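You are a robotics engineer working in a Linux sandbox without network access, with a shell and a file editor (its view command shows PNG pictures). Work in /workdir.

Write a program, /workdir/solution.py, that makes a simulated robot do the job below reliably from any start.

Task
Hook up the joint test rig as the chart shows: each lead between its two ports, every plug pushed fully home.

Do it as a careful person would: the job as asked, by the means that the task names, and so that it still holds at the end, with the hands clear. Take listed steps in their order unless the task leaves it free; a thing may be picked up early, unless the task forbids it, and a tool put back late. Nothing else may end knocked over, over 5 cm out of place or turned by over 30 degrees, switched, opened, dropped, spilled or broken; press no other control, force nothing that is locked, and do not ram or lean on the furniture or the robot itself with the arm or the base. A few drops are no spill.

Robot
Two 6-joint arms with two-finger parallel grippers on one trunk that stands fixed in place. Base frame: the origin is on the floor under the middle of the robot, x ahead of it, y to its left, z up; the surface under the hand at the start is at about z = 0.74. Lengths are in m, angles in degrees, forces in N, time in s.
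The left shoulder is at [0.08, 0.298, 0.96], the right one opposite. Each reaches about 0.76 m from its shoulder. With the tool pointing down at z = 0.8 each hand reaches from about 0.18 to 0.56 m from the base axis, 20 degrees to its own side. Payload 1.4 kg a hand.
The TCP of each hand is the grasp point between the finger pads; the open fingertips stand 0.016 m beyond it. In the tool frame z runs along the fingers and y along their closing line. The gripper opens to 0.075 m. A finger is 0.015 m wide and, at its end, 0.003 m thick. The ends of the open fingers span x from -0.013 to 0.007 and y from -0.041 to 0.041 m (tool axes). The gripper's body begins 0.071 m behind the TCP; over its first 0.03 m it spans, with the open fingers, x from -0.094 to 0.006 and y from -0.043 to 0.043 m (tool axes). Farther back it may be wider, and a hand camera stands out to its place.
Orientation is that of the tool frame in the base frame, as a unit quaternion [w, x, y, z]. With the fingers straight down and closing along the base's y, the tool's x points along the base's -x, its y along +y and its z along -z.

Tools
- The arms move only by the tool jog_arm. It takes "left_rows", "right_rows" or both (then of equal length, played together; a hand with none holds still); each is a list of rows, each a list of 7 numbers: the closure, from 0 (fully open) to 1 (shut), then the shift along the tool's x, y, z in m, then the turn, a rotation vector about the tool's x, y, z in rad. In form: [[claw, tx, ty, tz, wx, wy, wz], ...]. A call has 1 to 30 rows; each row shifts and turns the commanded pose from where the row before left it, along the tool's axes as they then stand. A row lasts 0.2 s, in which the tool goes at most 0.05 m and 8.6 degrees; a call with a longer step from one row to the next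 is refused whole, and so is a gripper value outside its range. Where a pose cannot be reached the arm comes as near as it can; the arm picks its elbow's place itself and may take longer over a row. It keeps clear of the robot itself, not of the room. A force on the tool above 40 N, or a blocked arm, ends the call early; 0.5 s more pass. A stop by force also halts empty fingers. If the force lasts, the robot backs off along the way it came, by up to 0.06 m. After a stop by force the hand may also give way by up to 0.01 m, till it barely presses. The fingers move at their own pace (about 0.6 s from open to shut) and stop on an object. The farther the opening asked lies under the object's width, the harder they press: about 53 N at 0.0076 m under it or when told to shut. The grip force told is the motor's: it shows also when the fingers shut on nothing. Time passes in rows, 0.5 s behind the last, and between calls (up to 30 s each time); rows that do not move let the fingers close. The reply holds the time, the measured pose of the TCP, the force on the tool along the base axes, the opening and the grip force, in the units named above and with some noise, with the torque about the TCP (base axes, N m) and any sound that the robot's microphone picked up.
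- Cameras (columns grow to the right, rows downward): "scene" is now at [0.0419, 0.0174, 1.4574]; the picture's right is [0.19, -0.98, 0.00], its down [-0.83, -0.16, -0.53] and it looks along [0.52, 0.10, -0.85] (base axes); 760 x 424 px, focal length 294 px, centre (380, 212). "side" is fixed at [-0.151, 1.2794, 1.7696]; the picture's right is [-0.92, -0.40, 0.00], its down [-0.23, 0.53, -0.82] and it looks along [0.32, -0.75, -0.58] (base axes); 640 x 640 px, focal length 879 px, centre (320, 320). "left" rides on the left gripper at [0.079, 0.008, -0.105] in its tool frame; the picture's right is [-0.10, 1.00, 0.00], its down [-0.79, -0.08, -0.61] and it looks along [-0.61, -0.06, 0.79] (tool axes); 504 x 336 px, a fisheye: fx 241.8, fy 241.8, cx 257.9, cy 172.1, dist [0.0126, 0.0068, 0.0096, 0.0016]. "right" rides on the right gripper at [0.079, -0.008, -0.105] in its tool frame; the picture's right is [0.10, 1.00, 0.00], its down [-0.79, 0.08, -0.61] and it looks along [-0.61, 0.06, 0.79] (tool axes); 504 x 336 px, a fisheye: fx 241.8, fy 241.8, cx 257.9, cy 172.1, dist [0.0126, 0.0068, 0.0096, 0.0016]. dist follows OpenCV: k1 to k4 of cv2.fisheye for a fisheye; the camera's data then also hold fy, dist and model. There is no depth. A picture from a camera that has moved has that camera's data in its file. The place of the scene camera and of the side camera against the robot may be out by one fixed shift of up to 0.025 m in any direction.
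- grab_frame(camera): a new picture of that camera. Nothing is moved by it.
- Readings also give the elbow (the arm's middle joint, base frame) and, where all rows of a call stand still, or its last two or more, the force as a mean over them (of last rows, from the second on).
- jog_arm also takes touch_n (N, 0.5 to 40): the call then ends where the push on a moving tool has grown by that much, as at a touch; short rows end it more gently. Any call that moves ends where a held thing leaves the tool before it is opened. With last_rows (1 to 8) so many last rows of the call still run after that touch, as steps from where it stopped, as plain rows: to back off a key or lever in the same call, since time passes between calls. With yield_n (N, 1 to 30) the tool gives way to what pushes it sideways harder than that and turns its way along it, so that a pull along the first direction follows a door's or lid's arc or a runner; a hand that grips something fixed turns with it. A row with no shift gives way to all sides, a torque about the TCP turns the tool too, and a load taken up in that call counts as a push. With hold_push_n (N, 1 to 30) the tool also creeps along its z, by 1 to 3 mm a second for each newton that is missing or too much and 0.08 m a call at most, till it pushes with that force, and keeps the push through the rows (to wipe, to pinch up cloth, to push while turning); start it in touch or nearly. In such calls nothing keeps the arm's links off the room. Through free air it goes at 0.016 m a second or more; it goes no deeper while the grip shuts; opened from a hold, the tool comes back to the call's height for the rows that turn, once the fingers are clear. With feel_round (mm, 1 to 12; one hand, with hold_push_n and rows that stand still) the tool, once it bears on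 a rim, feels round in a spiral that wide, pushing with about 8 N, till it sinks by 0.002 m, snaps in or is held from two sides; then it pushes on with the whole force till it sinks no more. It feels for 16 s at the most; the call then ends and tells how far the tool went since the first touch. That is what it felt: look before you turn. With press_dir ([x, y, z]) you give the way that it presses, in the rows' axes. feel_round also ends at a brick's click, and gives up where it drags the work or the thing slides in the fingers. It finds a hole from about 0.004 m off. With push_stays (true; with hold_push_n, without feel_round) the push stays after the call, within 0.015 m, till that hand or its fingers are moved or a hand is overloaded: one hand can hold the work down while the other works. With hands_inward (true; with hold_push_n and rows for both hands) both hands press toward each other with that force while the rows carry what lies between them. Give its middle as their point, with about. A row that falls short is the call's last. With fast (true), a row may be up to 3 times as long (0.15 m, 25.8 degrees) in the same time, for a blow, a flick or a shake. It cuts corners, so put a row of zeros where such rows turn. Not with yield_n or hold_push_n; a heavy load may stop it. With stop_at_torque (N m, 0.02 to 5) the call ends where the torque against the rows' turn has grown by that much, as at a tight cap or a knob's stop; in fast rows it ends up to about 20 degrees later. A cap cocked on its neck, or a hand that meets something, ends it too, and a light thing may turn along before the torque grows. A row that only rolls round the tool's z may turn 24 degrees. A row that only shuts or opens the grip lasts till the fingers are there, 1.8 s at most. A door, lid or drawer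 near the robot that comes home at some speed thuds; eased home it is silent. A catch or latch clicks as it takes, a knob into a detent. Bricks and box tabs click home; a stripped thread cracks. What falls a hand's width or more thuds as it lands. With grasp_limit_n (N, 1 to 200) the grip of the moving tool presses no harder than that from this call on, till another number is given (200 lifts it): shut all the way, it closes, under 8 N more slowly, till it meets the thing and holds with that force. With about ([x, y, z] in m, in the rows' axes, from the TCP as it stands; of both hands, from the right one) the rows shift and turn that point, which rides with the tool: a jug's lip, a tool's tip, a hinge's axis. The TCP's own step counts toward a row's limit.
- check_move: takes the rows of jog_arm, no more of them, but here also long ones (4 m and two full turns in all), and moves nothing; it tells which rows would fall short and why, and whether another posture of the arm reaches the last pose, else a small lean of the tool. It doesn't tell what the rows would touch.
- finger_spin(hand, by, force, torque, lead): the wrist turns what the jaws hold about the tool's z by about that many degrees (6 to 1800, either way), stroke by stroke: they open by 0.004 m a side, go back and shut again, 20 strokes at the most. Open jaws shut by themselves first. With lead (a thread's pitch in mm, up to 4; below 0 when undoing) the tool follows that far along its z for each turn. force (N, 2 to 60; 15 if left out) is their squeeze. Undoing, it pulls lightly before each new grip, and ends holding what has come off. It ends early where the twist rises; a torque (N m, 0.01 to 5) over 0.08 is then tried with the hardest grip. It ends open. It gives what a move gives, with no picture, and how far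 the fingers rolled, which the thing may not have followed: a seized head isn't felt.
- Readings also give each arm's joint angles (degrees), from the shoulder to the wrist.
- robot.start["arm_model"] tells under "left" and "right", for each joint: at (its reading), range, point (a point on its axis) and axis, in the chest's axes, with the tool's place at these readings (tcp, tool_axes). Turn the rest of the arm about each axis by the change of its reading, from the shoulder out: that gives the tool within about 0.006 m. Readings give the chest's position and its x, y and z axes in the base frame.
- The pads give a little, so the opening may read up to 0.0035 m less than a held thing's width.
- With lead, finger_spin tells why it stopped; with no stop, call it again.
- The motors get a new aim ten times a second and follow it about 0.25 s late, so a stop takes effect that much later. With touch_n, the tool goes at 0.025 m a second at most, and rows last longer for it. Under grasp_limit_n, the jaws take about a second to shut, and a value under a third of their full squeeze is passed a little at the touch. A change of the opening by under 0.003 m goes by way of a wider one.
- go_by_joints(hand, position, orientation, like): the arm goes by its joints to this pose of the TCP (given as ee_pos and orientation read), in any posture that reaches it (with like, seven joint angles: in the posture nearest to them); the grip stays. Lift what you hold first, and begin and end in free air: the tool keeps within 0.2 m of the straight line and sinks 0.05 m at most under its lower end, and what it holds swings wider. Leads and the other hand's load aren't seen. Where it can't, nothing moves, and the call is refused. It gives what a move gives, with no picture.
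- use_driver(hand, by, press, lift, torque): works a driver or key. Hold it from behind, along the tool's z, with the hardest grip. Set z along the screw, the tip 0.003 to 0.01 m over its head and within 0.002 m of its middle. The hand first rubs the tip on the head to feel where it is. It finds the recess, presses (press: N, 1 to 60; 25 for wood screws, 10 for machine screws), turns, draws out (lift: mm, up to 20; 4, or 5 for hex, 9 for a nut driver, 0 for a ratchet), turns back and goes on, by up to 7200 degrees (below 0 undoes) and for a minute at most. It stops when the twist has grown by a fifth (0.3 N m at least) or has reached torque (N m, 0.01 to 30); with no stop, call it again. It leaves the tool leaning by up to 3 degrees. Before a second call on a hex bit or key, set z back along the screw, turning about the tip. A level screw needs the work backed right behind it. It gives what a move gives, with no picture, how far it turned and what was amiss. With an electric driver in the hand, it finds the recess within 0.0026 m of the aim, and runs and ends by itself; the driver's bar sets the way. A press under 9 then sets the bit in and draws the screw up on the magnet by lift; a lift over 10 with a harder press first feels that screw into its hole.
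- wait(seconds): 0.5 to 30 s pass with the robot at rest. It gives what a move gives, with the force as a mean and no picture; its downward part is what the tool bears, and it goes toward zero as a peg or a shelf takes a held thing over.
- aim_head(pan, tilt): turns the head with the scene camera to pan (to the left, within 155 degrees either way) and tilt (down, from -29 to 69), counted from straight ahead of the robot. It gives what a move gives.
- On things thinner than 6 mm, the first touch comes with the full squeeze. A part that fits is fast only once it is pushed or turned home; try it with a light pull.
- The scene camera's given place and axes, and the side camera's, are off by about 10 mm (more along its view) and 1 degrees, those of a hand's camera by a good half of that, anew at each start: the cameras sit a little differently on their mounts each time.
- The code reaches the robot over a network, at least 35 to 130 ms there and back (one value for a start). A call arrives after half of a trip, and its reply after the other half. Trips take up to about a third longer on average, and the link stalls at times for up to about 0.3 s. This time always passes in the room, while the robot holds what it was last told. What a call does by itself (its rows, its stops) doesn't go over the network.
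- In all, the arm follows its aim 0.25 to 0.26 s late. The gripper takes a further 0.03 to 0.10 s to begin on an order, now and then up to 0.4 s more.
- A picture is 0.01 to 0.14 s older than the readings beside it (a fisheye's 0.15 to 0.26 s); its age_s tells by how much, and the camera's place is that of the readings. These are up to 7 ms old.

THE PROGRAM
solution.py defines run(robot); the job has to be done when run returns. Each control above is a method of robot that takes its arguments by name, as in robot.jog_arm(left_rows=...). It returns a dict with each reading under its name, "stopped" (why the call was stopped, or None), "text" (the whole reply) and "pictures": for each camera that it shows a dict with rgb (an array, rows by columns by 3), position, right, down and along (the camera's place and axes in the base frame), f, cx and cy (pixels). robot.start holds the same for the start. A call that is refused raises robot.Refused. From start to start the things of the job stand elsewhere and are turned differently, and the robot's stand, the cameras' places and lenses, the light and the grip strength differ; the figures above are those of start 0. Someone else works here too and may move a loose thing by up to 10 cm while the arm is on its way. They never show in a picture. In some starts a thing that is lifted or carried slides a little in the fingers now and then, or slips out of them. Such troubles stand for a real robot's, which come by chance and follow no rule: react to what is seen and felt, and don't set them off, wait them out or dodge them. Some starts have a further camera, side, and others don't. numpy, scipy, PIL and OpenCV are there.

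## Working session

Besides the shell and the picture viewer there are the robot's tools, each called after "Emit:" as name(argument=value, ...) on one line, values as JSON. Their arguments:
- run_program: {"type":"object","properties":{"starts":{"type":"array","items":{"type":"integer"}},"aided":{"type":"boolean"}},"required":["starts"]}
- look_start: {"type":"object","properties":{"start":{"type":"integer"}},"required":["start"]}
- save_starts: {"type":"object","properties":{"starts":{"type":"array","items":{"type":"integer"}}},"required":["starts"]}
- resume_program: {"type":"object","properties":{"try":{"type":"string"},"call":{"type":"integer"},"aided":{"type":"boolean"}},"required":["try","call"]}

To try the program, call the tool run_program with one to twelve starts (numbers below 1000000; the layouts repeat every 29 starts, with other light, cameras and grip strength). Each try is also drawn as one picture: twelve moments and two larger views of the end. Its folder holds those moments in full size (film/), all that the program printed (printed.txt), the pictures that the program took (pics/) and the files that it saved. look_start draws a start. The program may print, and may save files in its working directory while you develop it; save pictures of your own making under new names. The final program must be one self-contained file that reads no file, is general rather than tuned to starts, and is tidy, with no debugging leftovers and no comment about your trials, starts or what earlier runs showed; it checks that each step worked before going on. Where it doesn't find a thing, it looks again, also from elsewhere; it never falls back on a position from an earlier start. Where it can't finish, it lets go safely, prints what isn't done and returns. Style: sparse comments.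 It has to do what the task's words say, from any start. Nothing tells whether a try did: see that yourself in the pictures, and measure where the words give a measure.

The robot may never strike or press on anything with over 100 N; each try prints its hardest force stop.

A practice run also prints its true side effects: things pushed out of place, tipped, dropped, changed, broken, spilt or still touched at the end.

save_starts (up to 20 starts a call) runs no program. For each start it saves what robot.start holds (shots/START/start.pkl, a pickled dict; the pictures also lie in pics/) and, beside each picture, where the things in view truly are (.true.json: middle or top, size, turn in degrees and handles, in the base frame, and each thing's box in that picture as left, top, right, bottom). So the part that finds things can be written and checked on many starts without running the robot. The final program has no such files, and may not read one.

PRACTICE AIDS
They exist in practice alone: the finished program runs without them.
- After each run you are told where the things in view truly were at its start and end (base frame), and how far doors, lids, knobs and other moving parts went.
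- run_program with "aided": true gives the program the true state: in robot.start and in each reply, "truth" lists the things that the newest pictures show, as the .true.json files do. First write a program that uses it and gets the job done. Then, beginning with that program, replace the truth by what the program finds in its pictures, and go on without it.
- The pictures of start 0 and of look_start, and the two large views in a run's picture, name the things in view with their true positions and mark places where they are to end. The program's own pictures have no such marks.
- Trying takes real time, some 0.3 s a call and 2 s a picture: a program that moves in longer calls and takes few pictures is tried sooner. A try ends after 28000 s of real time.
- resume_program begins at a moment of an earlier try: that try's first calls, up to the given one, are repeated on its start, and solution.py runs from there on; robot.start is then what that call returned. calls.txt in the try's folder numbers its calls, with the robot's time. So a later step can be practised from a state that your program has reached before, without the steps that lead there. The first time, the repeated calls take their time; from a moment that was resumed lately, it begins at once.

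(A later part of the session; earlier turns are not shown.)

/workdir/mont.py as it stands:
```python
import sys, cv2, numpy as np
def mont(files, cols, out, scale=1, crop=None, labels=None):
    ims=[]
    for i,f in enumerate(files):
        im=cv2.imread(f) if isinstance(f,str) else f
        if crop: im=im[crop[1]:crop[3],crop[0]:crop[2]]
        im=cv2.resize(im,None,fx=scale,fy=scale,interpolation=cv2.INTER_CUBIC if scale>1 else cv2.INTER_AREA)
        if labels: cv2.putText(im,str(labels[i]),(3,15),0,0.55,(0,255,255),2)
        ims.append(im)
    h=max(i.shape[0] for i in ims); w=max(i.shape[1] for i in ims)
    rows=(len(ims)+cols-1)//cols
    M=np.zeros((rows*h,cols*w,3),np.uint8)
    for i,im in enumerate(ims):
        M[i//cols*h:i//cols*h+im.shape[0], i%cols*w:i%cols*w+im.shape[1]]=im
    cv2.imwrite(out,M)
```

View /workdir/v/b.png

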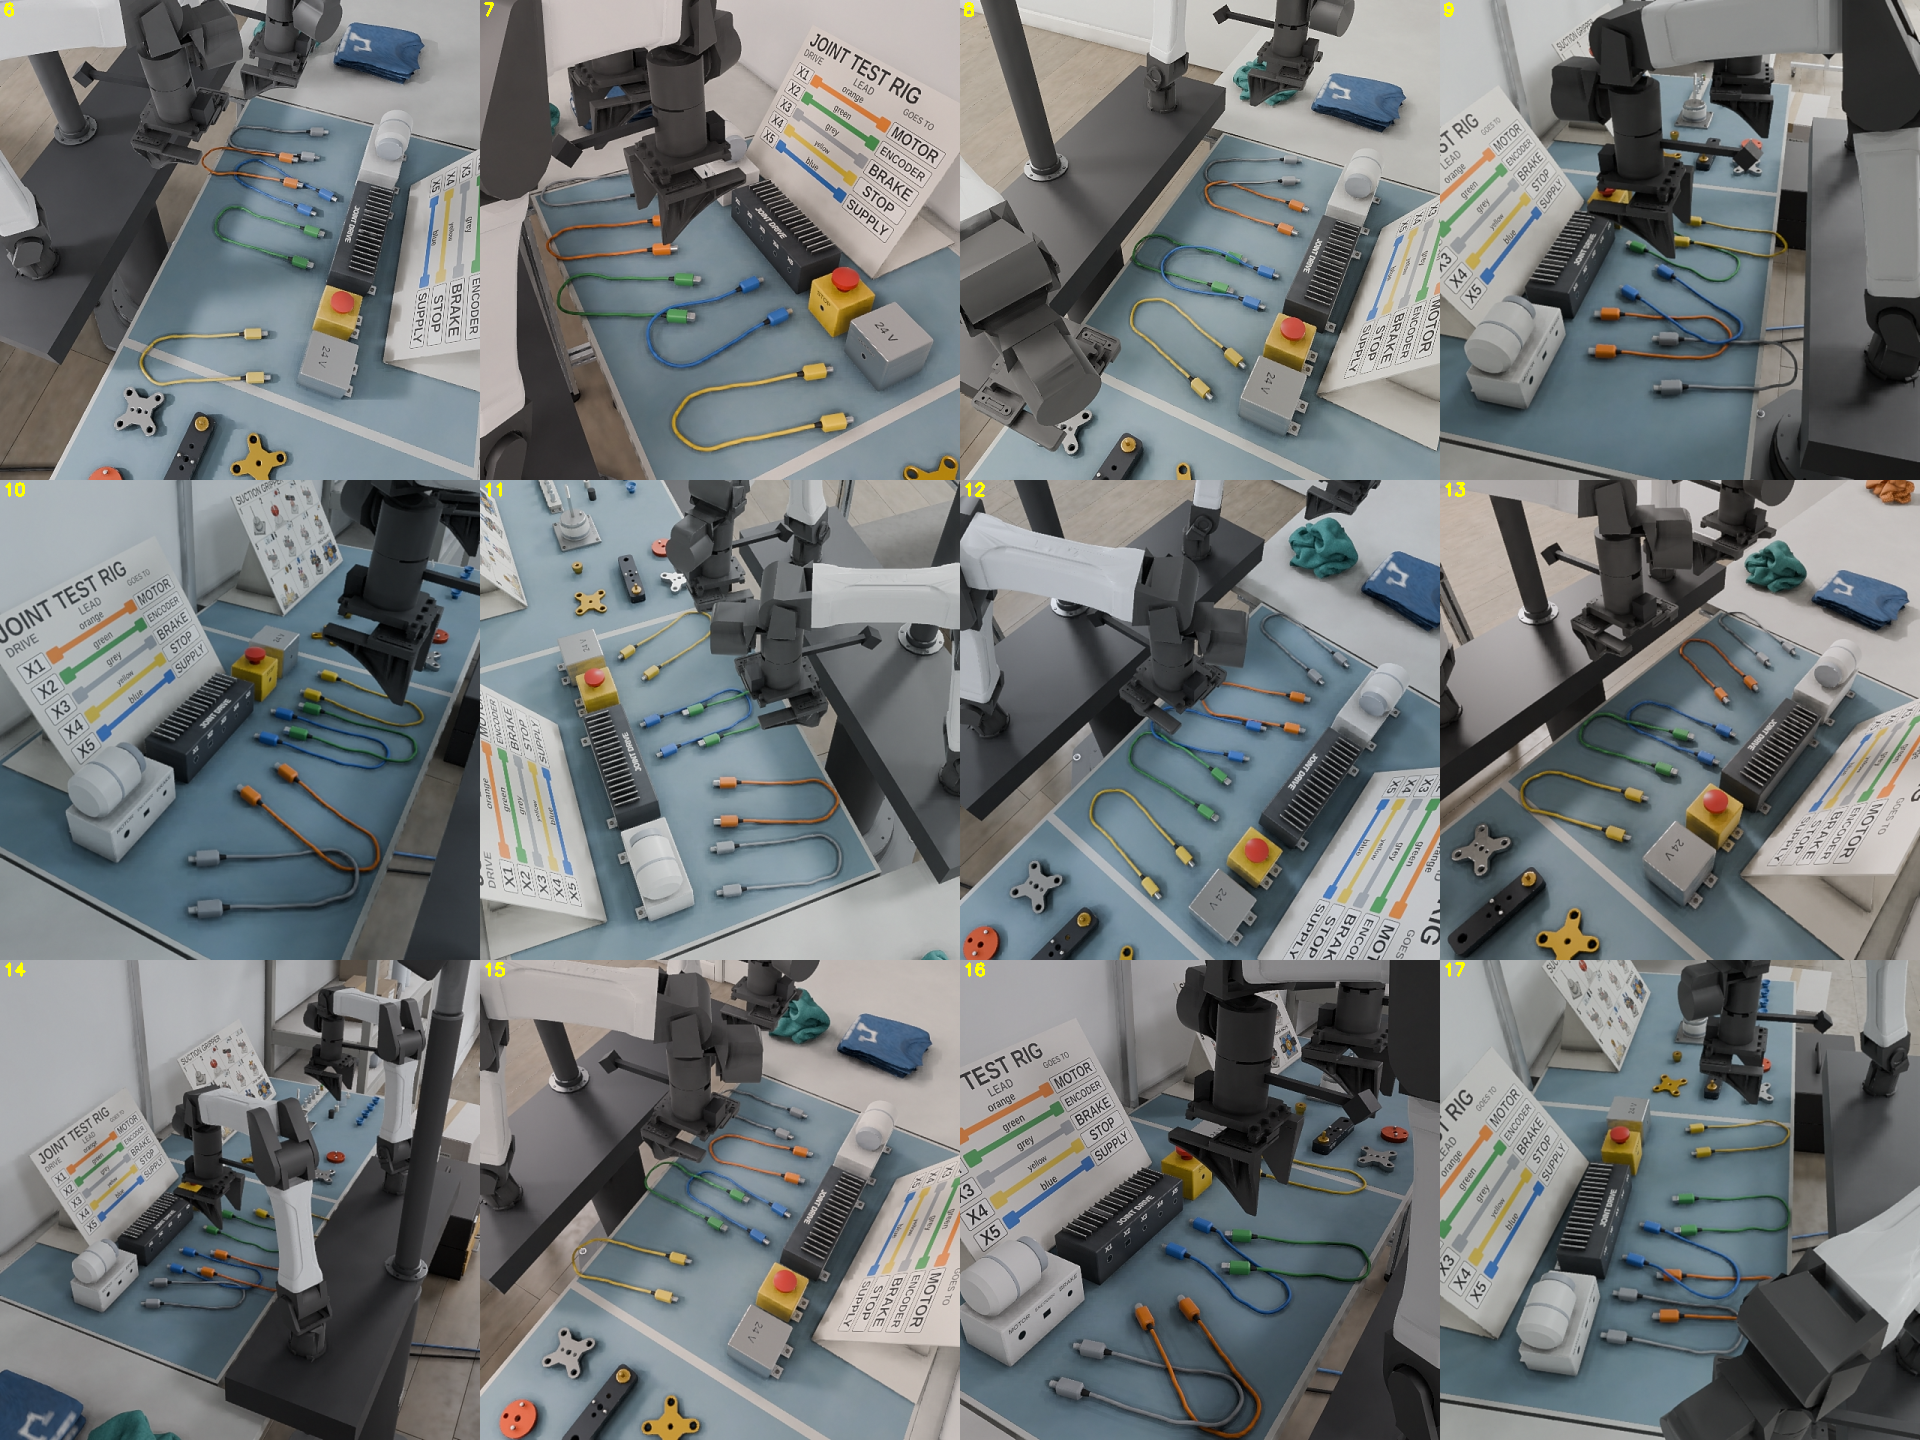

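View /workdir/v/a.png

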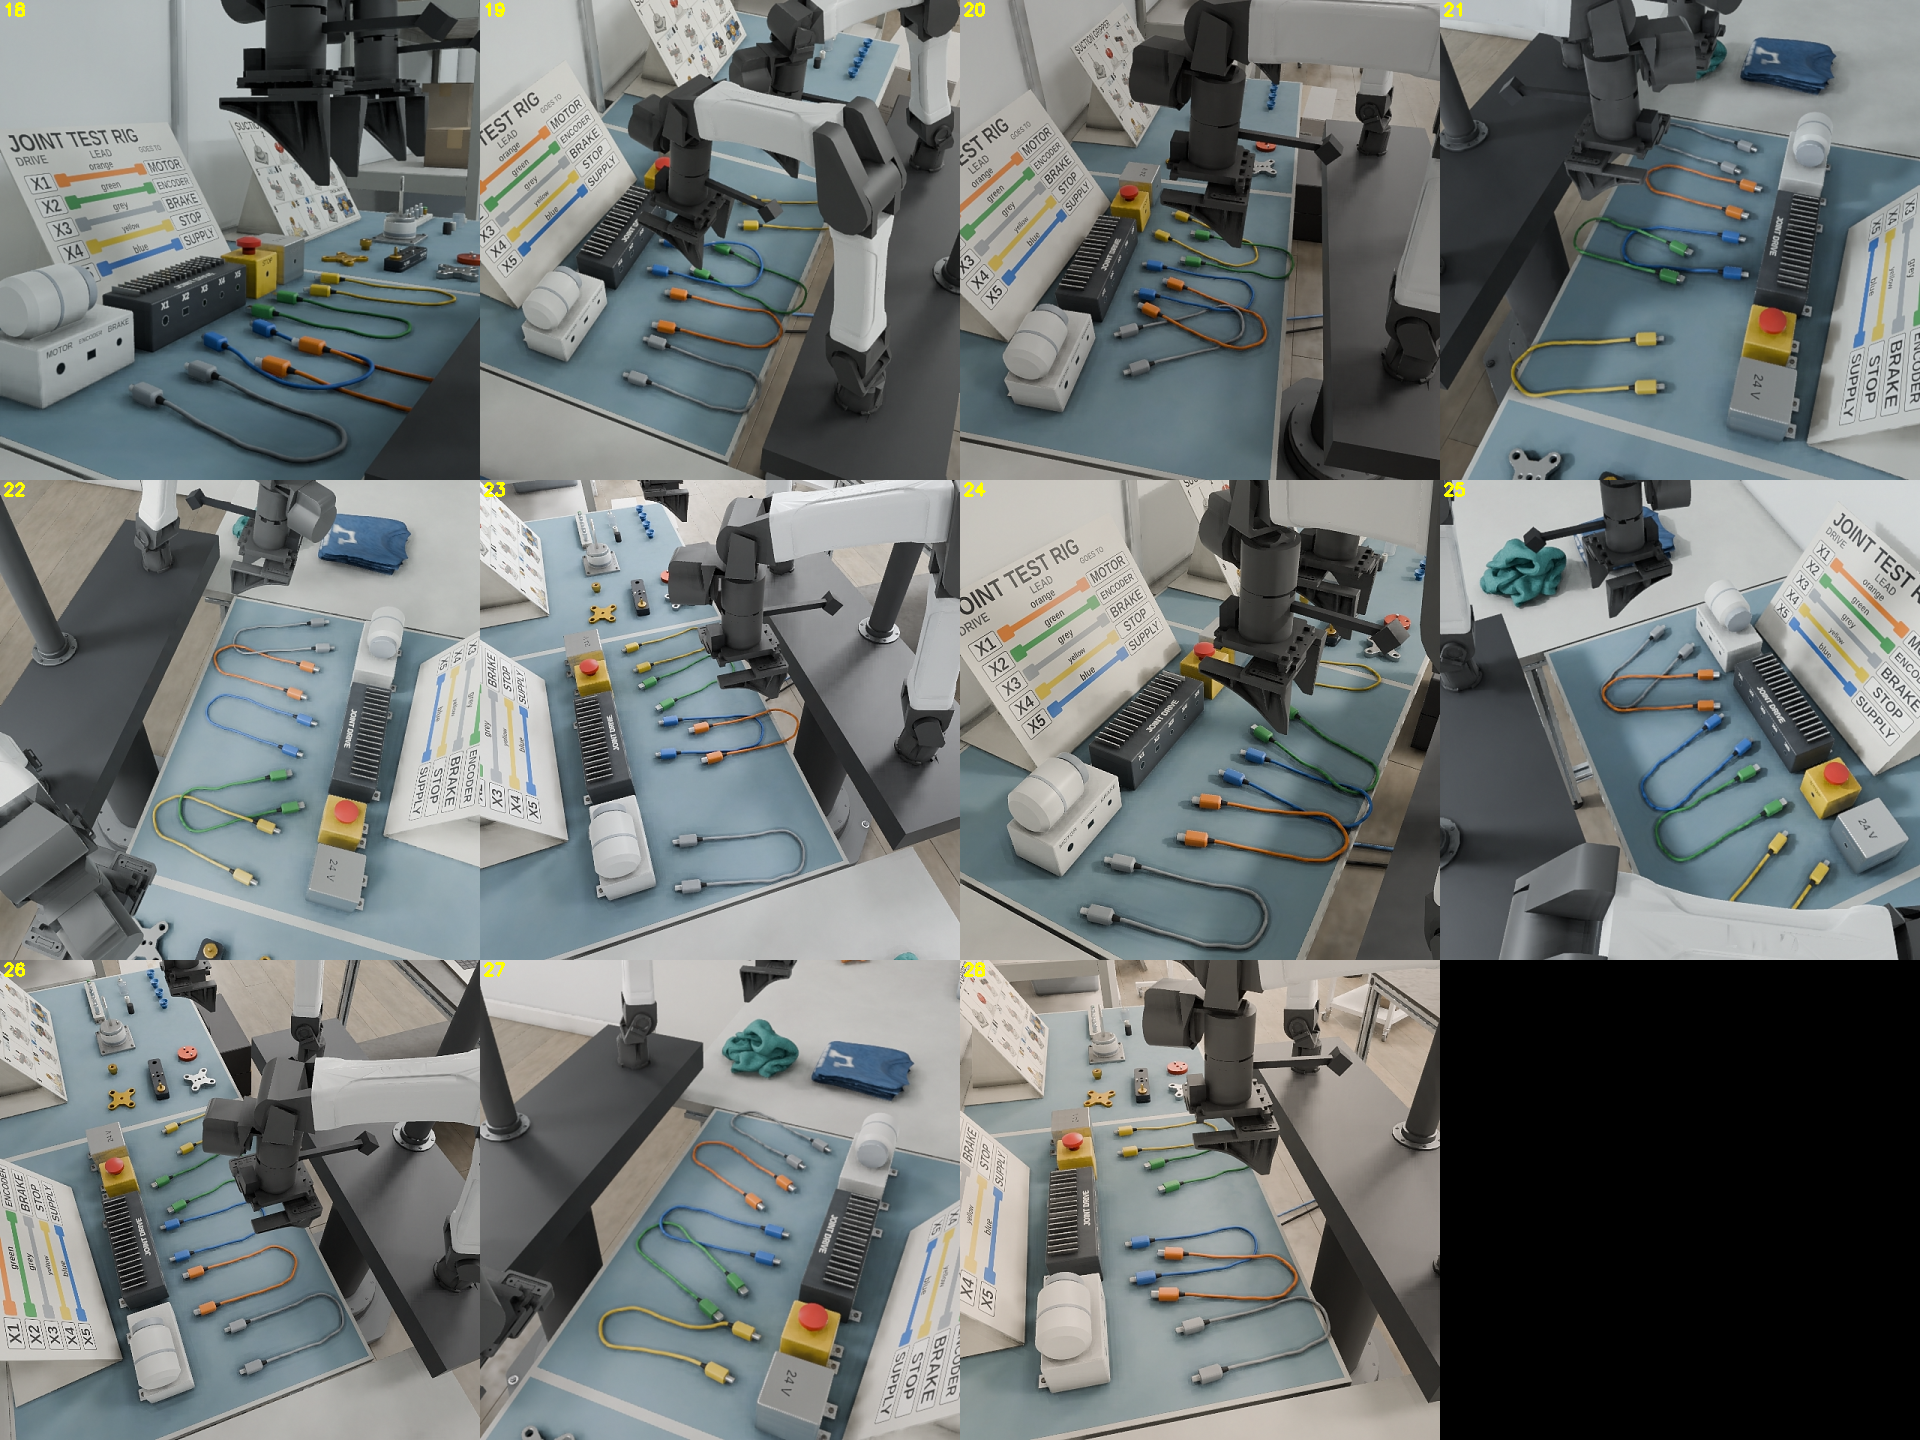

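```bash
cd /workdir; python3 -c "
from mont import *
a=cv2.resize(cv2.imread('shots/18/pics/000_side.png')[280:620,0:480],None,fx=3,fy=3,interpolation=cv2.INTER_CUBIC)
cv2.imwrite('v/a.png',a)
a=cv2.resize(cv2.imread('shots/7/pics/000_side.png')[220:620,160:620],None,fx=3,fy=3,interpolation=cv2.INTER_CUBIC)
cv2.imwrite('v/b.png',a)
import json,glob
for i in range(29):
    th={}
    for f in glob.glob(f'shots/{i}/pics/*.true.json'):
        for t in json.load(open(f))['things']:
            th[(t['name'],tuple(t['centre']))]=t
    print(i,' '.join('%s(%.2f,%.2f,%d|%d,%d)'%(n[:4],c[0],c[1],c[2]*1000-748,t['yaw']+90,t['tilt']-90) for (n,c),t in sorted(th.items(),key=lambda k:-k[0][1][1]) if 'plug' in n))
"
```

```text
0 grey(0.38,0.40,0|12,0) grey(0.40,0.32,0|12,0) blue(0.50,0.18,0|-32,0) oran(0.38,0.18,0|9,0) blue(0.46,0.11,0|-32,0) oran(0.40,0.10,0|9,0) gree(0.42,0.02,0|16,0) gree(0.43,-0.06,1|15,-1) yell(0.49,-0.14,0|-32,0) yell(0.45,-0.21,0|-31,0)
1 grey(0.38,0.38,0|-11,0) grey(0.36,0.31,0|-11,0) oran(0.42,0.27,0|0,0) oran(0.42,0.18,1|-1,0) blue(0.50,0.16,0|-28,0) gree(0.36,0.10,0|26,0) blue(0.46,0.09,0|-27,0) gree(0.40,0.03,0|26,0) yell(0.40,-0.11,0|27,0) yell(0.44,-0.18,0|27,0)
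2 grey(0.49,0.24,0|-36,0) grey(0.44,0.18,0|-36,0) oran(0.42,0.12,0|10,0) oran(0.44,0.04,0|10,0) blue(0.48,-0.01,0|-1,0) gree(0.37,-0.04,1|28,-3) blue(0.48,-0.09,0|4,0) gree(0.42,-0.12,0|21,0) yell(0.44,-0.25,0|-20,0) yell(0.41,-0.33,0|-20,0)
3 grey(0.39,0.23,0|19,0) grey(0.42,0.15,0|19,0) oran(0.46,0.09,0|9,0) blue(0.47,0.05,0|-1,0) gree(0.40,0.01,1|-10,0) oran(0.47,0.01,0|12,0) blue(0.47,-0.03,0|-1,0) gree(0.39,-0.07,0|-9,0) yell(0.44,-0.12,0|-13,0) yell(0.42,-0.20,0|-13,0)
4 grey(0.44,0.30,2|211,5) grey(0.44,0.19,1|145,0) oran(0.48,0.12,0|-8,0) oran(0.48,0.04,0|-8,0) gree(0.41,-0.05,0|12,0) blue(0.47,-0.06,0|22,0) gree(0.42,-0.13,0|10,0) blue(0.50,-0.14,0|22,0) yell(0.41,-0.19,1|-6,0) yell(0.40,-0.27,0|-7,0)
5 grey(0.34,0.31,0|35,0) grey(0.37,0.26,1|41,-3) oran(0.44,0.17,0|-17,0) oran(0.42,0.09,0|-16,0) blue(0.39,0.04,0|15,0) blue(0.41,-0.03,1|20,-3) gree(0.41,-0.11,0|-31,0) gree(0.35,-0.17,0|-28,0) yell(0.44,-0.21,0|-4,0) yell(0.43,-0.29,0|-4,0)
6 grey(0.42,0.29,0|17,0) grey(0.42,0.20,0|10,0) oran(0.38,0.18,0|5,0) oran(0.41,0.11,0|3,0) blue(0.49,0.10,0|-13,0) blue(0.46,0.05,0|-8,0) gree(0.49,0.00,0|-2,0) gree(0.49,-0.08,0|-2,0) yell(0.45,-0.25,0|22,0) yell(0.48,-0.33,0|22,0)
7 grey(0.45,0.33,0|-18,0) grey(0.42,0.25,0|-18,0) oran(0.42,0.16,0|-22,0) oran(0.39,0.09,0|-22,0) gree(0.40,-0.00,0|-32,0) blue(0.49,-0.06,0|4,0) gree(0.35,-0.07,0|-32,0) blue(0.49,-0.14,0|4,0) yell(0.49,-0.25,0|-16,0) yell(0.46,-0.33,0|-16,0)
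8 grey(0.37,0.38,0|22,0) grey(0.39,0.30,1|31,-3) oran(0.43,0.23,0|-3,0) oran(0.43,0.15,0|-2,0) gree(0.37,0.03,0|4,0) blue(0.44,0.03,0|2,0) gree(0.37,-0.05,0|4,0) blue(0.44,-0.05,0|1,0) yell(0.45,-0.17,0|-20,0) yell(0.43,-0.25,0|-20,0)
9 grey(0.35,0.33,0|14,0) oran(0.47,0.28,0|9,0) grey(0.38,0.24,1|8,-2) oran(0.49,0.20,0|10,0) blue(0.47,0.14,1|-27,-2) blue(0.42,0.08,0|-29,0) gree(0.49,0.02,0|-18,0) yell(0.41,-0.02,1|2,-2) gree(0.47,-0.06,0|-18,0) yell(0.40,-0.09,0|1,0)
10 grey(0.40,0.31,0|34,0) grey(0.44,0.24,0|34,0) oran(0.45,0.10,1|-19,-1) oran(0.42,0.03,0|-21,0) blue(0.48,-0.04,0|5,0) gree(0.44,-0.07,0|5,0) blue(0.49,-0.12,0|5,0) gree(0.45,-0.15,0|5,0) yell(0.47,-0.20,0|-3,0) yell(0.46,-0.28,0|-3,0)
11 grey(0.48,0.30,0|-13,0) grey(0.46,0.22,0|-13,0) oran(0.44,0.18,0|-20,0) oran(0.41,0.10,0|-20,0) gree(0.41,0.01,0|2,0) blue(0.49,-0.00,0|6,0) gree(0.41,-0.07,1|1,-1) blue(0.50,-0.08,0|6,0) yell(0.46,-0.20,0|22,0) yell(0.49,-0.27,0|22,0)
12 grey(0.47,0.33,0|-14,0) grey(0.45,0.25,0|-14,0) oran(0.45,0.18,0|25,0) oran(0.49,0.11,0|25,0) blue(0.42,0.06,0|24,0) blue(0.43,-0.02,0|26,0) gree(0.43,-0.08,1|-1,-2) gree(0.46,-0.15,0|4,0) yell(0.48,-0.24,0|-8,0) yell(0.47,-0.32,0|-8,0)
13 grey(0.40,0.38,0|-21,0) grey(0.37,0.30,0|-21,0) oran(0.40,0.21,0|-22,0) oran(0.36,0.14,0|-22,0) blue(0.43,0.06,0|9,0) gree(0.37,0.00,1|21,-1) blue(0.44,-0.01,0|12,0) gree(0.39,-0.09,0|17,0) yell(0.39,-0.16,0|20,0) yell(0.42,-0.24,0|20,0)
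14 grey(0.46,0.23,0|25,0) grey(0.48,0.17,1|27,-1) blue(0.47,0.10,0|2,0) oran(0.40,0.08,1|1,-3) blue(0.48,0.04,0|4,0) oran(0.40,0.01,0|5,0) gree(0.47,-0.07,0|-1,0) gree(0.47,-0.15,0|-1,0) yell(0.39,-0.20,0|-9,0) yell(0.38,-0.27,0|-9,0)
15 grey(0.41,0.28,0|1,0) grey(0.41,0.20,0|1,0) oran(0.47,0.17,0|12,0) oran(0.48,0.09,0|12,0) blue(0.49,0.00,0|-6,0) gree(0.40,-0.01,1|1,-2) blue(0.49,-0.08,0|-6,0) gree(0.40,-0.10,0|-2,0) yell(0.38,-0.20,0|14,0) yell(0.40,-0.28,0|14,0)
16 grey(0.46,0.34,0|13,0) grey(0.47,0.28,0|17,0) oran(0.45,0.20,1|-34,-3) oran(0.41,0.15,0|-29,0) blue(0.49,0.05,0|-1,0) gree(0.39,0.04,1|26,-1) blue(0.49,-0.03,0|-2,0) gree(0.42,-0.03,0|26,0) yell(0.50,-0.22,0|10,0) yell(0.51,-0.30,0|10,0)
17 grey(0.50,0.28,0|0,0) oran(0.42,0.23,1|8,-1) grey(0.50,0.20,0|0,0) oran(0.43,0.15,0|7,0) blue(0.50,0.13,1|-11,0) blue(0.49,0.05,0|-12,0) gree(0.42,0.05,0|12,0) gree(0.43,-0.03,0|12,0) yell(0.42,-0.17,0|18,0) yell(0.44,-0.24,0|18,0)
18 grey(0.47,0.23,0|-11,0) grey(0.45,0.15,0|-11,0) oran(0.39,0.10,0|-6,0) blue(0.49,0.07,0|-20,0) oran(0.38,0.02,0|-6,0) blue(0.46,-0.01,0|-20,0) gree(0.50,-0.07,0|1,0) gree(0.50,-0.15,0|1,0) yell(0.47,-0.21,0|12,0) yell(0.49,-0.29,0|12,0)
19 grey(0.42,0.34,0|2,0) grey(0.42,0.26,0|2,0) oran(0.42,0.22,0|9,0) oran(0.43,0.14,0|9,0) blue(0.49,0.10,0|9,0) gree(0.41,0.07,0|-8,0) blue(0.50,0.02,0|9,0) gree(0.40,-0.00,0|-8,0) yell(0.37,-0.09,0|22,0) yell(0.40,-0.16,0|22,0)
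20 grey(0.46,0.31,0|33,0) grey(0.49,0.24,0|32,0) oran(0.47,0.18,1|-20,0) blue(0.48,0.15,1|-4,-2) oran(0.44,0.11,0|-14,0) blue(0.49,0.07,0|-2,0) gree(0.42,0.04,0|-1,0) yell(0.50,-0.03,0|-20,0) gree(0.42,-0.05,1|-5,-1) yell(0.47,-0.10,0|-17,0)
21 grey(0.46,0.24,0|-14,0) grey(0.44,0.17,0|-14,0) oran(0.49,0.12,0|-8,0) oran(0.48,0.04,0|-8,0) blue(0.48,-0.02,0|1,0) gree(0.40,-0.07,1|-14,-3) blue(0.50,-0.10,0|7,0) gree(0.40,-0.13,0|-4,0) yell(0.40,-0.26,0|18,0) yell(0.42,-0.34,0|18,0)
22 grey(0.44,0.32,0|20,0) grey(0.47,0.25,1|18,0) oran(0.45,0.18,0|-6,0) oran(0.44,0.10,0|-9,0) blue(0.47,0.04,0|-9,0) blue(0.46,-0.04,0|-9,0) gree(0.45,-0.10,0|27,0) gree(0.49,-0.15,0|28,0) yell(0.45,-0.20,1|-7,-1) yell(0.44,-0.30,0|-11,0)
23 grey(0.49,0.37,0|-11,0) grey(0.48,0.29,0|-11,0) oran(0.38,0.14,0|0,0) blue(0.47,0.10,0|-12,0) oran(0.39,0.06,1|-2,-1) blue(0.44,0.02,0|-7,0) gree(0.44,-0.03,0|17,0) gree(0.46,-0.10,0|17,0) yell(0.47,-0.16,0|10,0) yell(0.48,-0.24,0|10,0)
24 grey(0.47,0.33,0|14,0) grey(0.48,0.25,0|14,0) oran(0.42,0.17,0|18,0) oran(0.43,0.10,0|19,0) blue(0.42,0.03,0|-2,0) blue(0.41,-0.03,0|2,0) gree(0.42,-0.09,1|-20,-1) gree(0.41,-0.17,0|-21,0) yell(0.48,-0.25,0|14,0) yell(0.50,-0.33,0|14,0)
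25 grey(0.46,0.36,0|29,0) grey(0.49,0.29,0|28,0) oran(0.51,0.21,1|-20,-2) oran(0.47,0.14,0|-22,0) blue(0.47,0.10,0|17,0) blue(0.49,0.03,0|20,0) gree(0.47,-0.03,0|7,0) gree(0.48,-0.10,0|7,0) yell(0.46,-0.16,0|26,0) yell(0.49,-0.23,0|26,0)
26 grey(0.44,0.30,0|1,0) grey(0.44,0.23,0|1,0) oran(0.48,0.17,0|0,0) oran(0.48,0.09,0|0,0) blue(0.50,0.05,0|0,0) blue(0.50,-0.03,0|0,0) gree(0.47,-0.07,0|13,0) gree(0.49,-0.15,0|13,0) yell(0.41,-0.23,0|13,0) yell(0.43,-0.30,0|13,0)
27 grey(0.48,0.30,0|-26,0) grey(0.45,0.23,0|-26,0) oran(0.45,0.16,0|-28,0) oran(0.41,0.09,0|-28,0) blue(0.47,0.03,0|-1,0) blue(0.47,-0.03,0|1,0) gree(0.44,-0.10,1|-33,-1) gree(0.42,-0.16,0|-25,0) yell(0.49,-0.18,0|-6,0) yell(0.47,-0.26,0|-8,0)
28 grey(0.41,0.32,0|7,0) grey(0.42,0.24,0|7,0) oran(0.45,0.17,0|-12,0) blue(0.48,0.14,0|0,0) oran(0.43,0.09,0|-15,0) blue(0.48,0.06,0|1,0) gree(0.41,-0.08,0|13,0) gree(0.42,-0.16,0|13,0) yell(0.47,-0.21,0|2,0) yell(0.48,-0.29,0|2,0)
```

View /workdir/v/a.png

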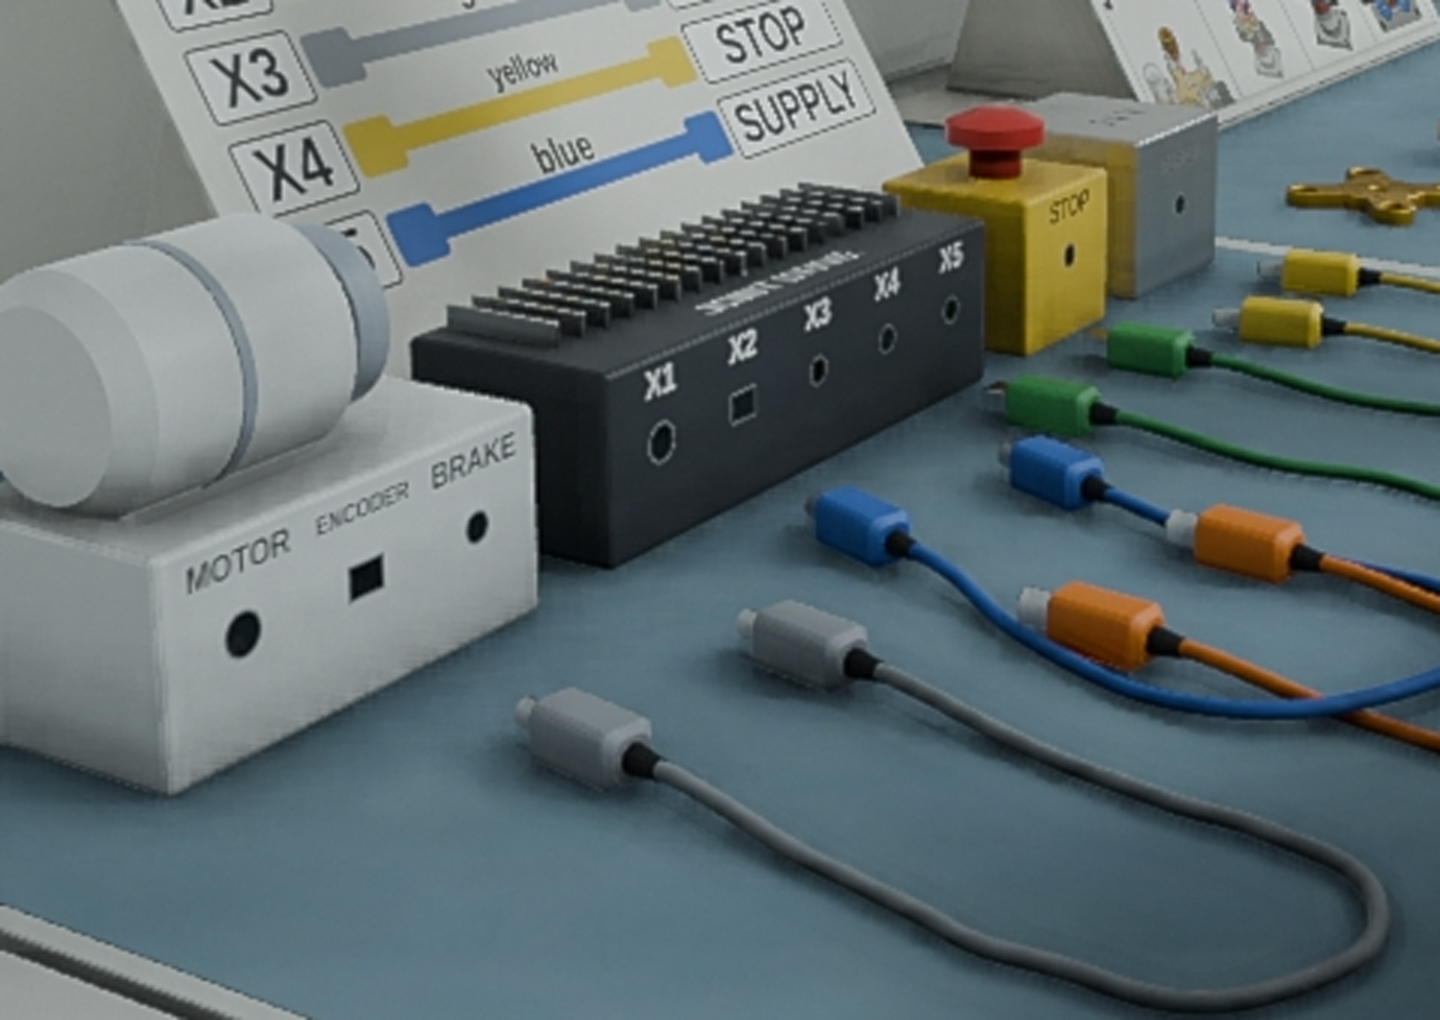

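View /workdir/v/b.png

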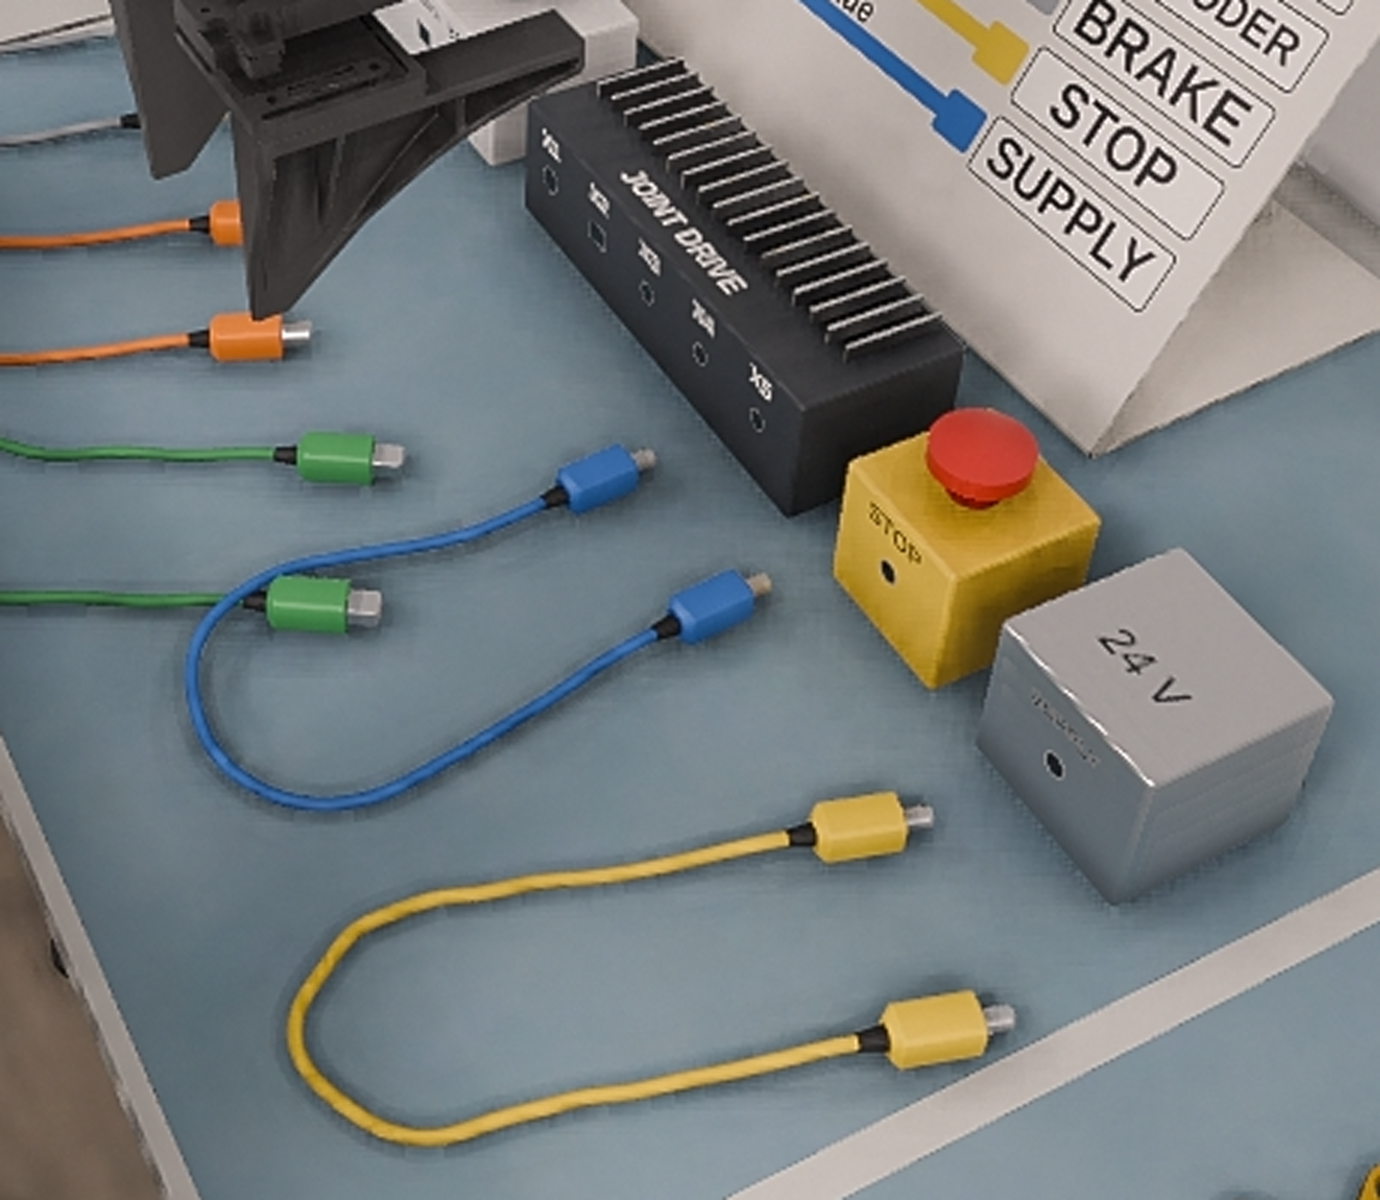

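```bash
cd /workdir; cat > solution.py <<'E'
import numpy as np, time, pickle
from scipy.spatial.transform import Rotation as Rot

def quat(q): return Rot.from_quat([q[1], q[2], q[3], q[0]]).as_matrix()
DOWN = np.diag([-1., 1., -1.])
def hand_rot(yaw, tilt):
    return Rot.from_euler('z', yaw, degrees=True).as_matrix() @ Rot.from_euler('y', -tilt, degrees=True).as_matrix() @ DOWN

class Arm:
    def __init__(s, robot, side):
        s.robot, s.side = robot, side
        s.r = robot.start
        s.p = np.array(s.r[side + '_ee_pos']); s.R = quat(s.r[side + '_orientation']); s.claw = 0.
    def rows(s, p, R, step=0.03, turn=6.):
        rv = Rot.from_matrix(s.R.T @ R).as_rotvec()
        n = int(max(1, np.ceil(np.linalg.norm(p - s.p) / step), np.ceil(np.degrees(np.linalg.norm(rv)) / turn)))
        out = []; d = (p - s.p) / n; Rk = s.R
        for i in range(n):
            out.append([s.claw, *map(float, Rk.T @ d), *map(float, rv / n)])
            Rk = Rk @ Rot.from_rotvec(rv / n).as_matrix()
        return out
    def go(s, p, R, **k):
        p = np.array(p, float)
        rows = s.rows(p, R)
        t = time.time()
        s.r = s.robot.jog_arm(**{s.side + '_rows': rows}, **k)
        s.p, s.R = p, R
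        m = np.array(s.r[s.side + '_ee_pos'])
        print(s.side, 'go', p.round(4), 'err', ((m - p) * 1000).round(1), np.degrees(Rot.from_matrix(quat(s.r[s.side + '_orientation']) @ R.T).as_rotvec()).round(1),
              s.r['stopped'], list(s.r['pictures']), s.r[s.side + '_joint angles'], s.r[s.side + '_ft_force'], s.r['clock'], round(time.time() - t, 1))
        return s.r

def run(robot):
    log = []
    L, R = Arm(robot, 'left'), Arm(robot, 'right')
    print([k for k in dir(robot) if not k.startswith('_')])
    r = L.go([0.28, 0.42, 1.0], hand_rot(0, 10)); print(r['text']); print(r.keys())
    r = R.go([0.28, -0.42, 1.0], hand_rot(0, 10))
    r = robot.aim_head(pan=0, tilt=58); print(r['text'])
    def shot(c):
        t = time.time(); r = robot.grab_frame(camera=c); log.append((c, r)); print('shot', c, round(time.time() - t, 1), r['clock']); return r
    r = shot('scene'); print(r['text'])
    print(robot.check_move(left_rows=[[0, -0.4, -0.4, 0.1, 0, 0, 0]])['text'])
    for p, y, t in [([0.42, 0.2, 0.92], 0, 10), ([0.48, 0.22, 0.84], 0, 25), ([0.50, 0.22, 0.80], 0, 25), ([0.50, 0.08, 0.80], 0, 25), ([0.50, 0.0, 0.80], 0, 25)]:
        L.go(p, hand_rot(y, t)); shot('left')
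    shot('side')
    L.go([0.48, 0.08, 0.88], hand_rot(0, 25))
    L.go([0.28, 0.42, 1.0], hand_rot(0, 10))
    for p, y, t in [([0.42, -0.1, 0.92], 0, 10), ([0.48, -0.14, 0.84], 0, 25), ([0.50, -0.14, 0.80], 0, 25), ([0.50, -0.22, 0.80], 0, 25)]:
        R.go(p, hand_rot(y, t)); shot('right')
    for c in (0.5, 0.77, 1.0):
        R.claw = c; R.go(R.p, R.R); R.go(R.p, R.R); r = shot('right'); print(r['right_gripper_width'])
    shot('side')
    pickle.dump(log, open('log.pkl', 'wb'))
E
```

```text
(no output)
```

Emit:
run_program(starts=[3], aided=true)

```text
start 3: the program crashed; ended at 7 s after 4 calls; force stops 0; side effects: none; picture: runs/003_start3/film.png
truly, at the start (base frame, m): orange lead middle [0.344, 0.022, 0.748]; orange plug middle [0.457, 0.092, 0.748], turned -81.0 degrees; orange plug middle [0.471, 0.013, 0.748], turned -78.0 degrees; green lead middle [0.273, -0.007, 0.745]; green plug middle [0.402, 0.015, 0.749], turned -100.0 degrees; green plug middle [0.394, -0.068, 0.748], turned -99.0 degrees; grey lead middle [0.287, 0.152, 0.744]; grey plug middle [0.394, 0.23, 0.748], turned -71.0 degrees; grey plug middle [0.419, 0.154, 0.748], turned -71.0 degrees; yellow lead middle [0.306, -0.133, 0.744]; yellow plug middle [0.439, -0.122, 0.748], turned -103.0 degrees; yellow plug middle [0.42, -0.2, 0.748], turned -103.0 degrees; blue lead middle [0.344, 0.013, 0.744]; blue plug middle [0.471, 0.052, 0.748], turned -91.0 degrees; blue plug middle [0.47, -0.028, 0.748], turned -91.0 degrees; manifold middle [0.308, -0.448, 0.746], turned -80.0 degrees
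truly, at the end (base frame, m): orange lead middle [0.344, 0.022, 0.748]; orange plug middle [0.457, 0.092, 0.748], turned -81.0 degrees; orange plug middle [0.471, 0.013, 0.748], turned -78.0 degrees; green lead middle [0.273, -0.007, 0.745]; green plug middle [0.402, 0.015, 0.749], turned -100.0 degrees; green plug middle [0.394, -0.068, 0.748], turned -99.0 degrees; grey lead middle [0.287, 0.152, 0.744]; grey plug middle [0.394, 0.23, 0.748], turned -71.0 degrees; grey plug middle [0.419, 0.154, 0.748], turned -71.0 degrees; yellow lead middle [0.306, -0.133, 0.744]; yellow plug middle [0.439, -0.122, 0.748], turned -103.0 degrees; yellow plug middle [0.42, -0.2, 0.748], turned -103.0 degrees; blue lead middle [0.344, 0.013, 0.744]; blue plug middle [0.471, 0.052, 0.748], turned -91.0 degrees; blue plug middle [0.47, -0.028, 0.748], turned -91.0 degrees; manifold middle [0.308, -0.448, 0.746], turned -80.0 degrees
 [0.2993, -0.1516, 0.9852]
right_orientation: [0.004, -0.003, 1.0, -0.002]
right_ft_force: [-0.4, -0.1, 0.6]
right_torque: [0.0, -0.03, -0.02]
right_gripper_width: 0.0752
right_grip_force: 0.0
right_joint angles: [27.9, 10.1, 0.0, 92.3, 77.3, 90.4, 27.6]
right_elbow: [0.1207, -0.2718, 1.2214]
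left joints allow a turn about the tool's z of: [90.0, -160.0]
chest position: [0.0001, 0.0001, 0.9599]
chest axes: [[1.0, 0.0, 0.0], [0.0, 1.0, 0.0], [0.0, 0.0, 1.0]]
head pan, tilt: [-2.1, 62.3]
dict_keys(['stopped', 'text', 'clock', 'left_ee_pos', 'left_orientation', 'left_ft_force', 'left_torque', 'left_gripper_width', 'left_grip_force', 'left_joint angles', 'left_elbow', 'right_ee_pos', 'right_orientation', 'right_ft_force', 'right_torque', 'right_gripper_width', 'right_grip_force', 'right_joint angles', 'right_elbow', "left joints allow a turn about the tool's z of", 'chest position', 'chest axes', 'head pan, tilt', 'truth', 'pictures'])
right go [ 0.28 -0.42  1.  ] err [-7.9  2.4 -2. ] [-0.1  1.3 -1.3] None [] [-27.1, -5.0, 0.0, 104.3, 72.8, 86.3, -25.5] [-0.5, 0.9, -0.5] 5.4 1.2
clock: 6.6
left_ee_pos: [0.2737, 0.4174, 0.9984]
left_orientation: [0.079, -0.002, 0.997, 0.0]
left_ft_force: [-1.9, -1.4, -1.6]
left_torque: [0.0, 0.02, 0.02]
left_gripper_width: 0.0751
left_grip_force: 0.1
left_joint angles: [-27.0, -5.0, 0.0, 104.2, 72.6, 85.9, -26.5]
left_elbow: [0.0578, 0.2994, 1.2223]
right_ee_pos: [0.2733, -0.418, 0.9983]
right_orientation: [0.079, 0.004, 0.997, -0.001]
right_ft_force: [-0.5, -0.9, -1.3]
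right_torque: [-0.02, 0.0, -0.03]
right_gripper_width: 0.0752
right_grip_force: 0.0
right_joint angles: [-27.1, -5.0, 0.0, 104.3, 72.5, 86.0, -26.4]
right_elbow: [0.0581, -0.2972, 1.2225]
chest position: [0.0001, 0.0001, 0.9599]
chest axes: [[1.0, 0.0, 0.0], [0.0, 1.0, 0.0], [0.0, 0.0, 1.0]]
head pan, tilt: [-0.1, 58.0]
Traceback (most recent call last):
  File "solution.py", line 42, in run
    r = shot('scene'); print(r['text'])
  File "solution.py", line 41, in shot
    t = time.time(); r = robot.grab_frame(camera=c); log.append((c, r)); print('shot', c, round(time.time() - t, 1), r['clock']); return r
                                                                                                                     ~^^^^^^^^^
KeyError: 'clock'
```

```bash
cd /workdir; ls
```

```text
mont.py
pics
runs
shots
solution.py
start0
v
```

```bash
cd /workdir; sed -i "s/round(time.time() - t, 1), r\['clock'\]); return r/round(time.time() - t, 1)); return r/; s/print(r\['right_gripper_width'\])/print(R.r['right_gripper_width'])/; s/log.append((c, r))/log.append((c, r, L.r, R.r))/; s/r = robot.aim_head(pan=0, tilt=58); print(r\['text'\])/r = robot.aim_head(pan=0, tilt=58)/; s/; print(r\['text'\]); print(r.keys())//; s/r = shot('scene'); print(r\['text'\])/r = shot('scene'); print(r['text'], r.keys())/" solution.py; head -8 runs/003_start3/printed.txt; ls runs/003_start3 runs/003_start3/*/
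```

```text
['Refused', 'start']
left go [0.28 0.42 1.  ] err [-8.4 -4.  -1.9] [0.3 1.4 2. ] None [] [-26.7, -5.2, 0.0, 104.5, 72.8, 86.7, -24.5] [-0.7, -0.4, -1.4] 2.9 1.4
clock: 2.9
left_ee_pos: [0.2716, 0.416, 0.9981]
left_orientation: [0.075, -0.017, 0.997, 0.004]
left_ft_force: [-0.7, -0.4, -1.4]
left_torque: [-0.03, 0.03, 0.0]
left_gripper_width: 0.0751
runs/003_start3:
calls.txt
film
film.png
pics
printed.txt
solution.py

runs/003_start3/film/:
00_0s.png
01_0s.png
02_6s.png
03_6s.png
04_6s.png
05_6s.png
06_7s.png
07_7s.png
08_7s.png
09_7s.png
10_7s.png
11_7s.png

runs/003_start3/pics/:
000_left.json
000_left.png
000_right.json
000_right.png
000_scene.json
000_scene.png
000_side.json
000_side.png
005_scene.json
005_scene.png
```

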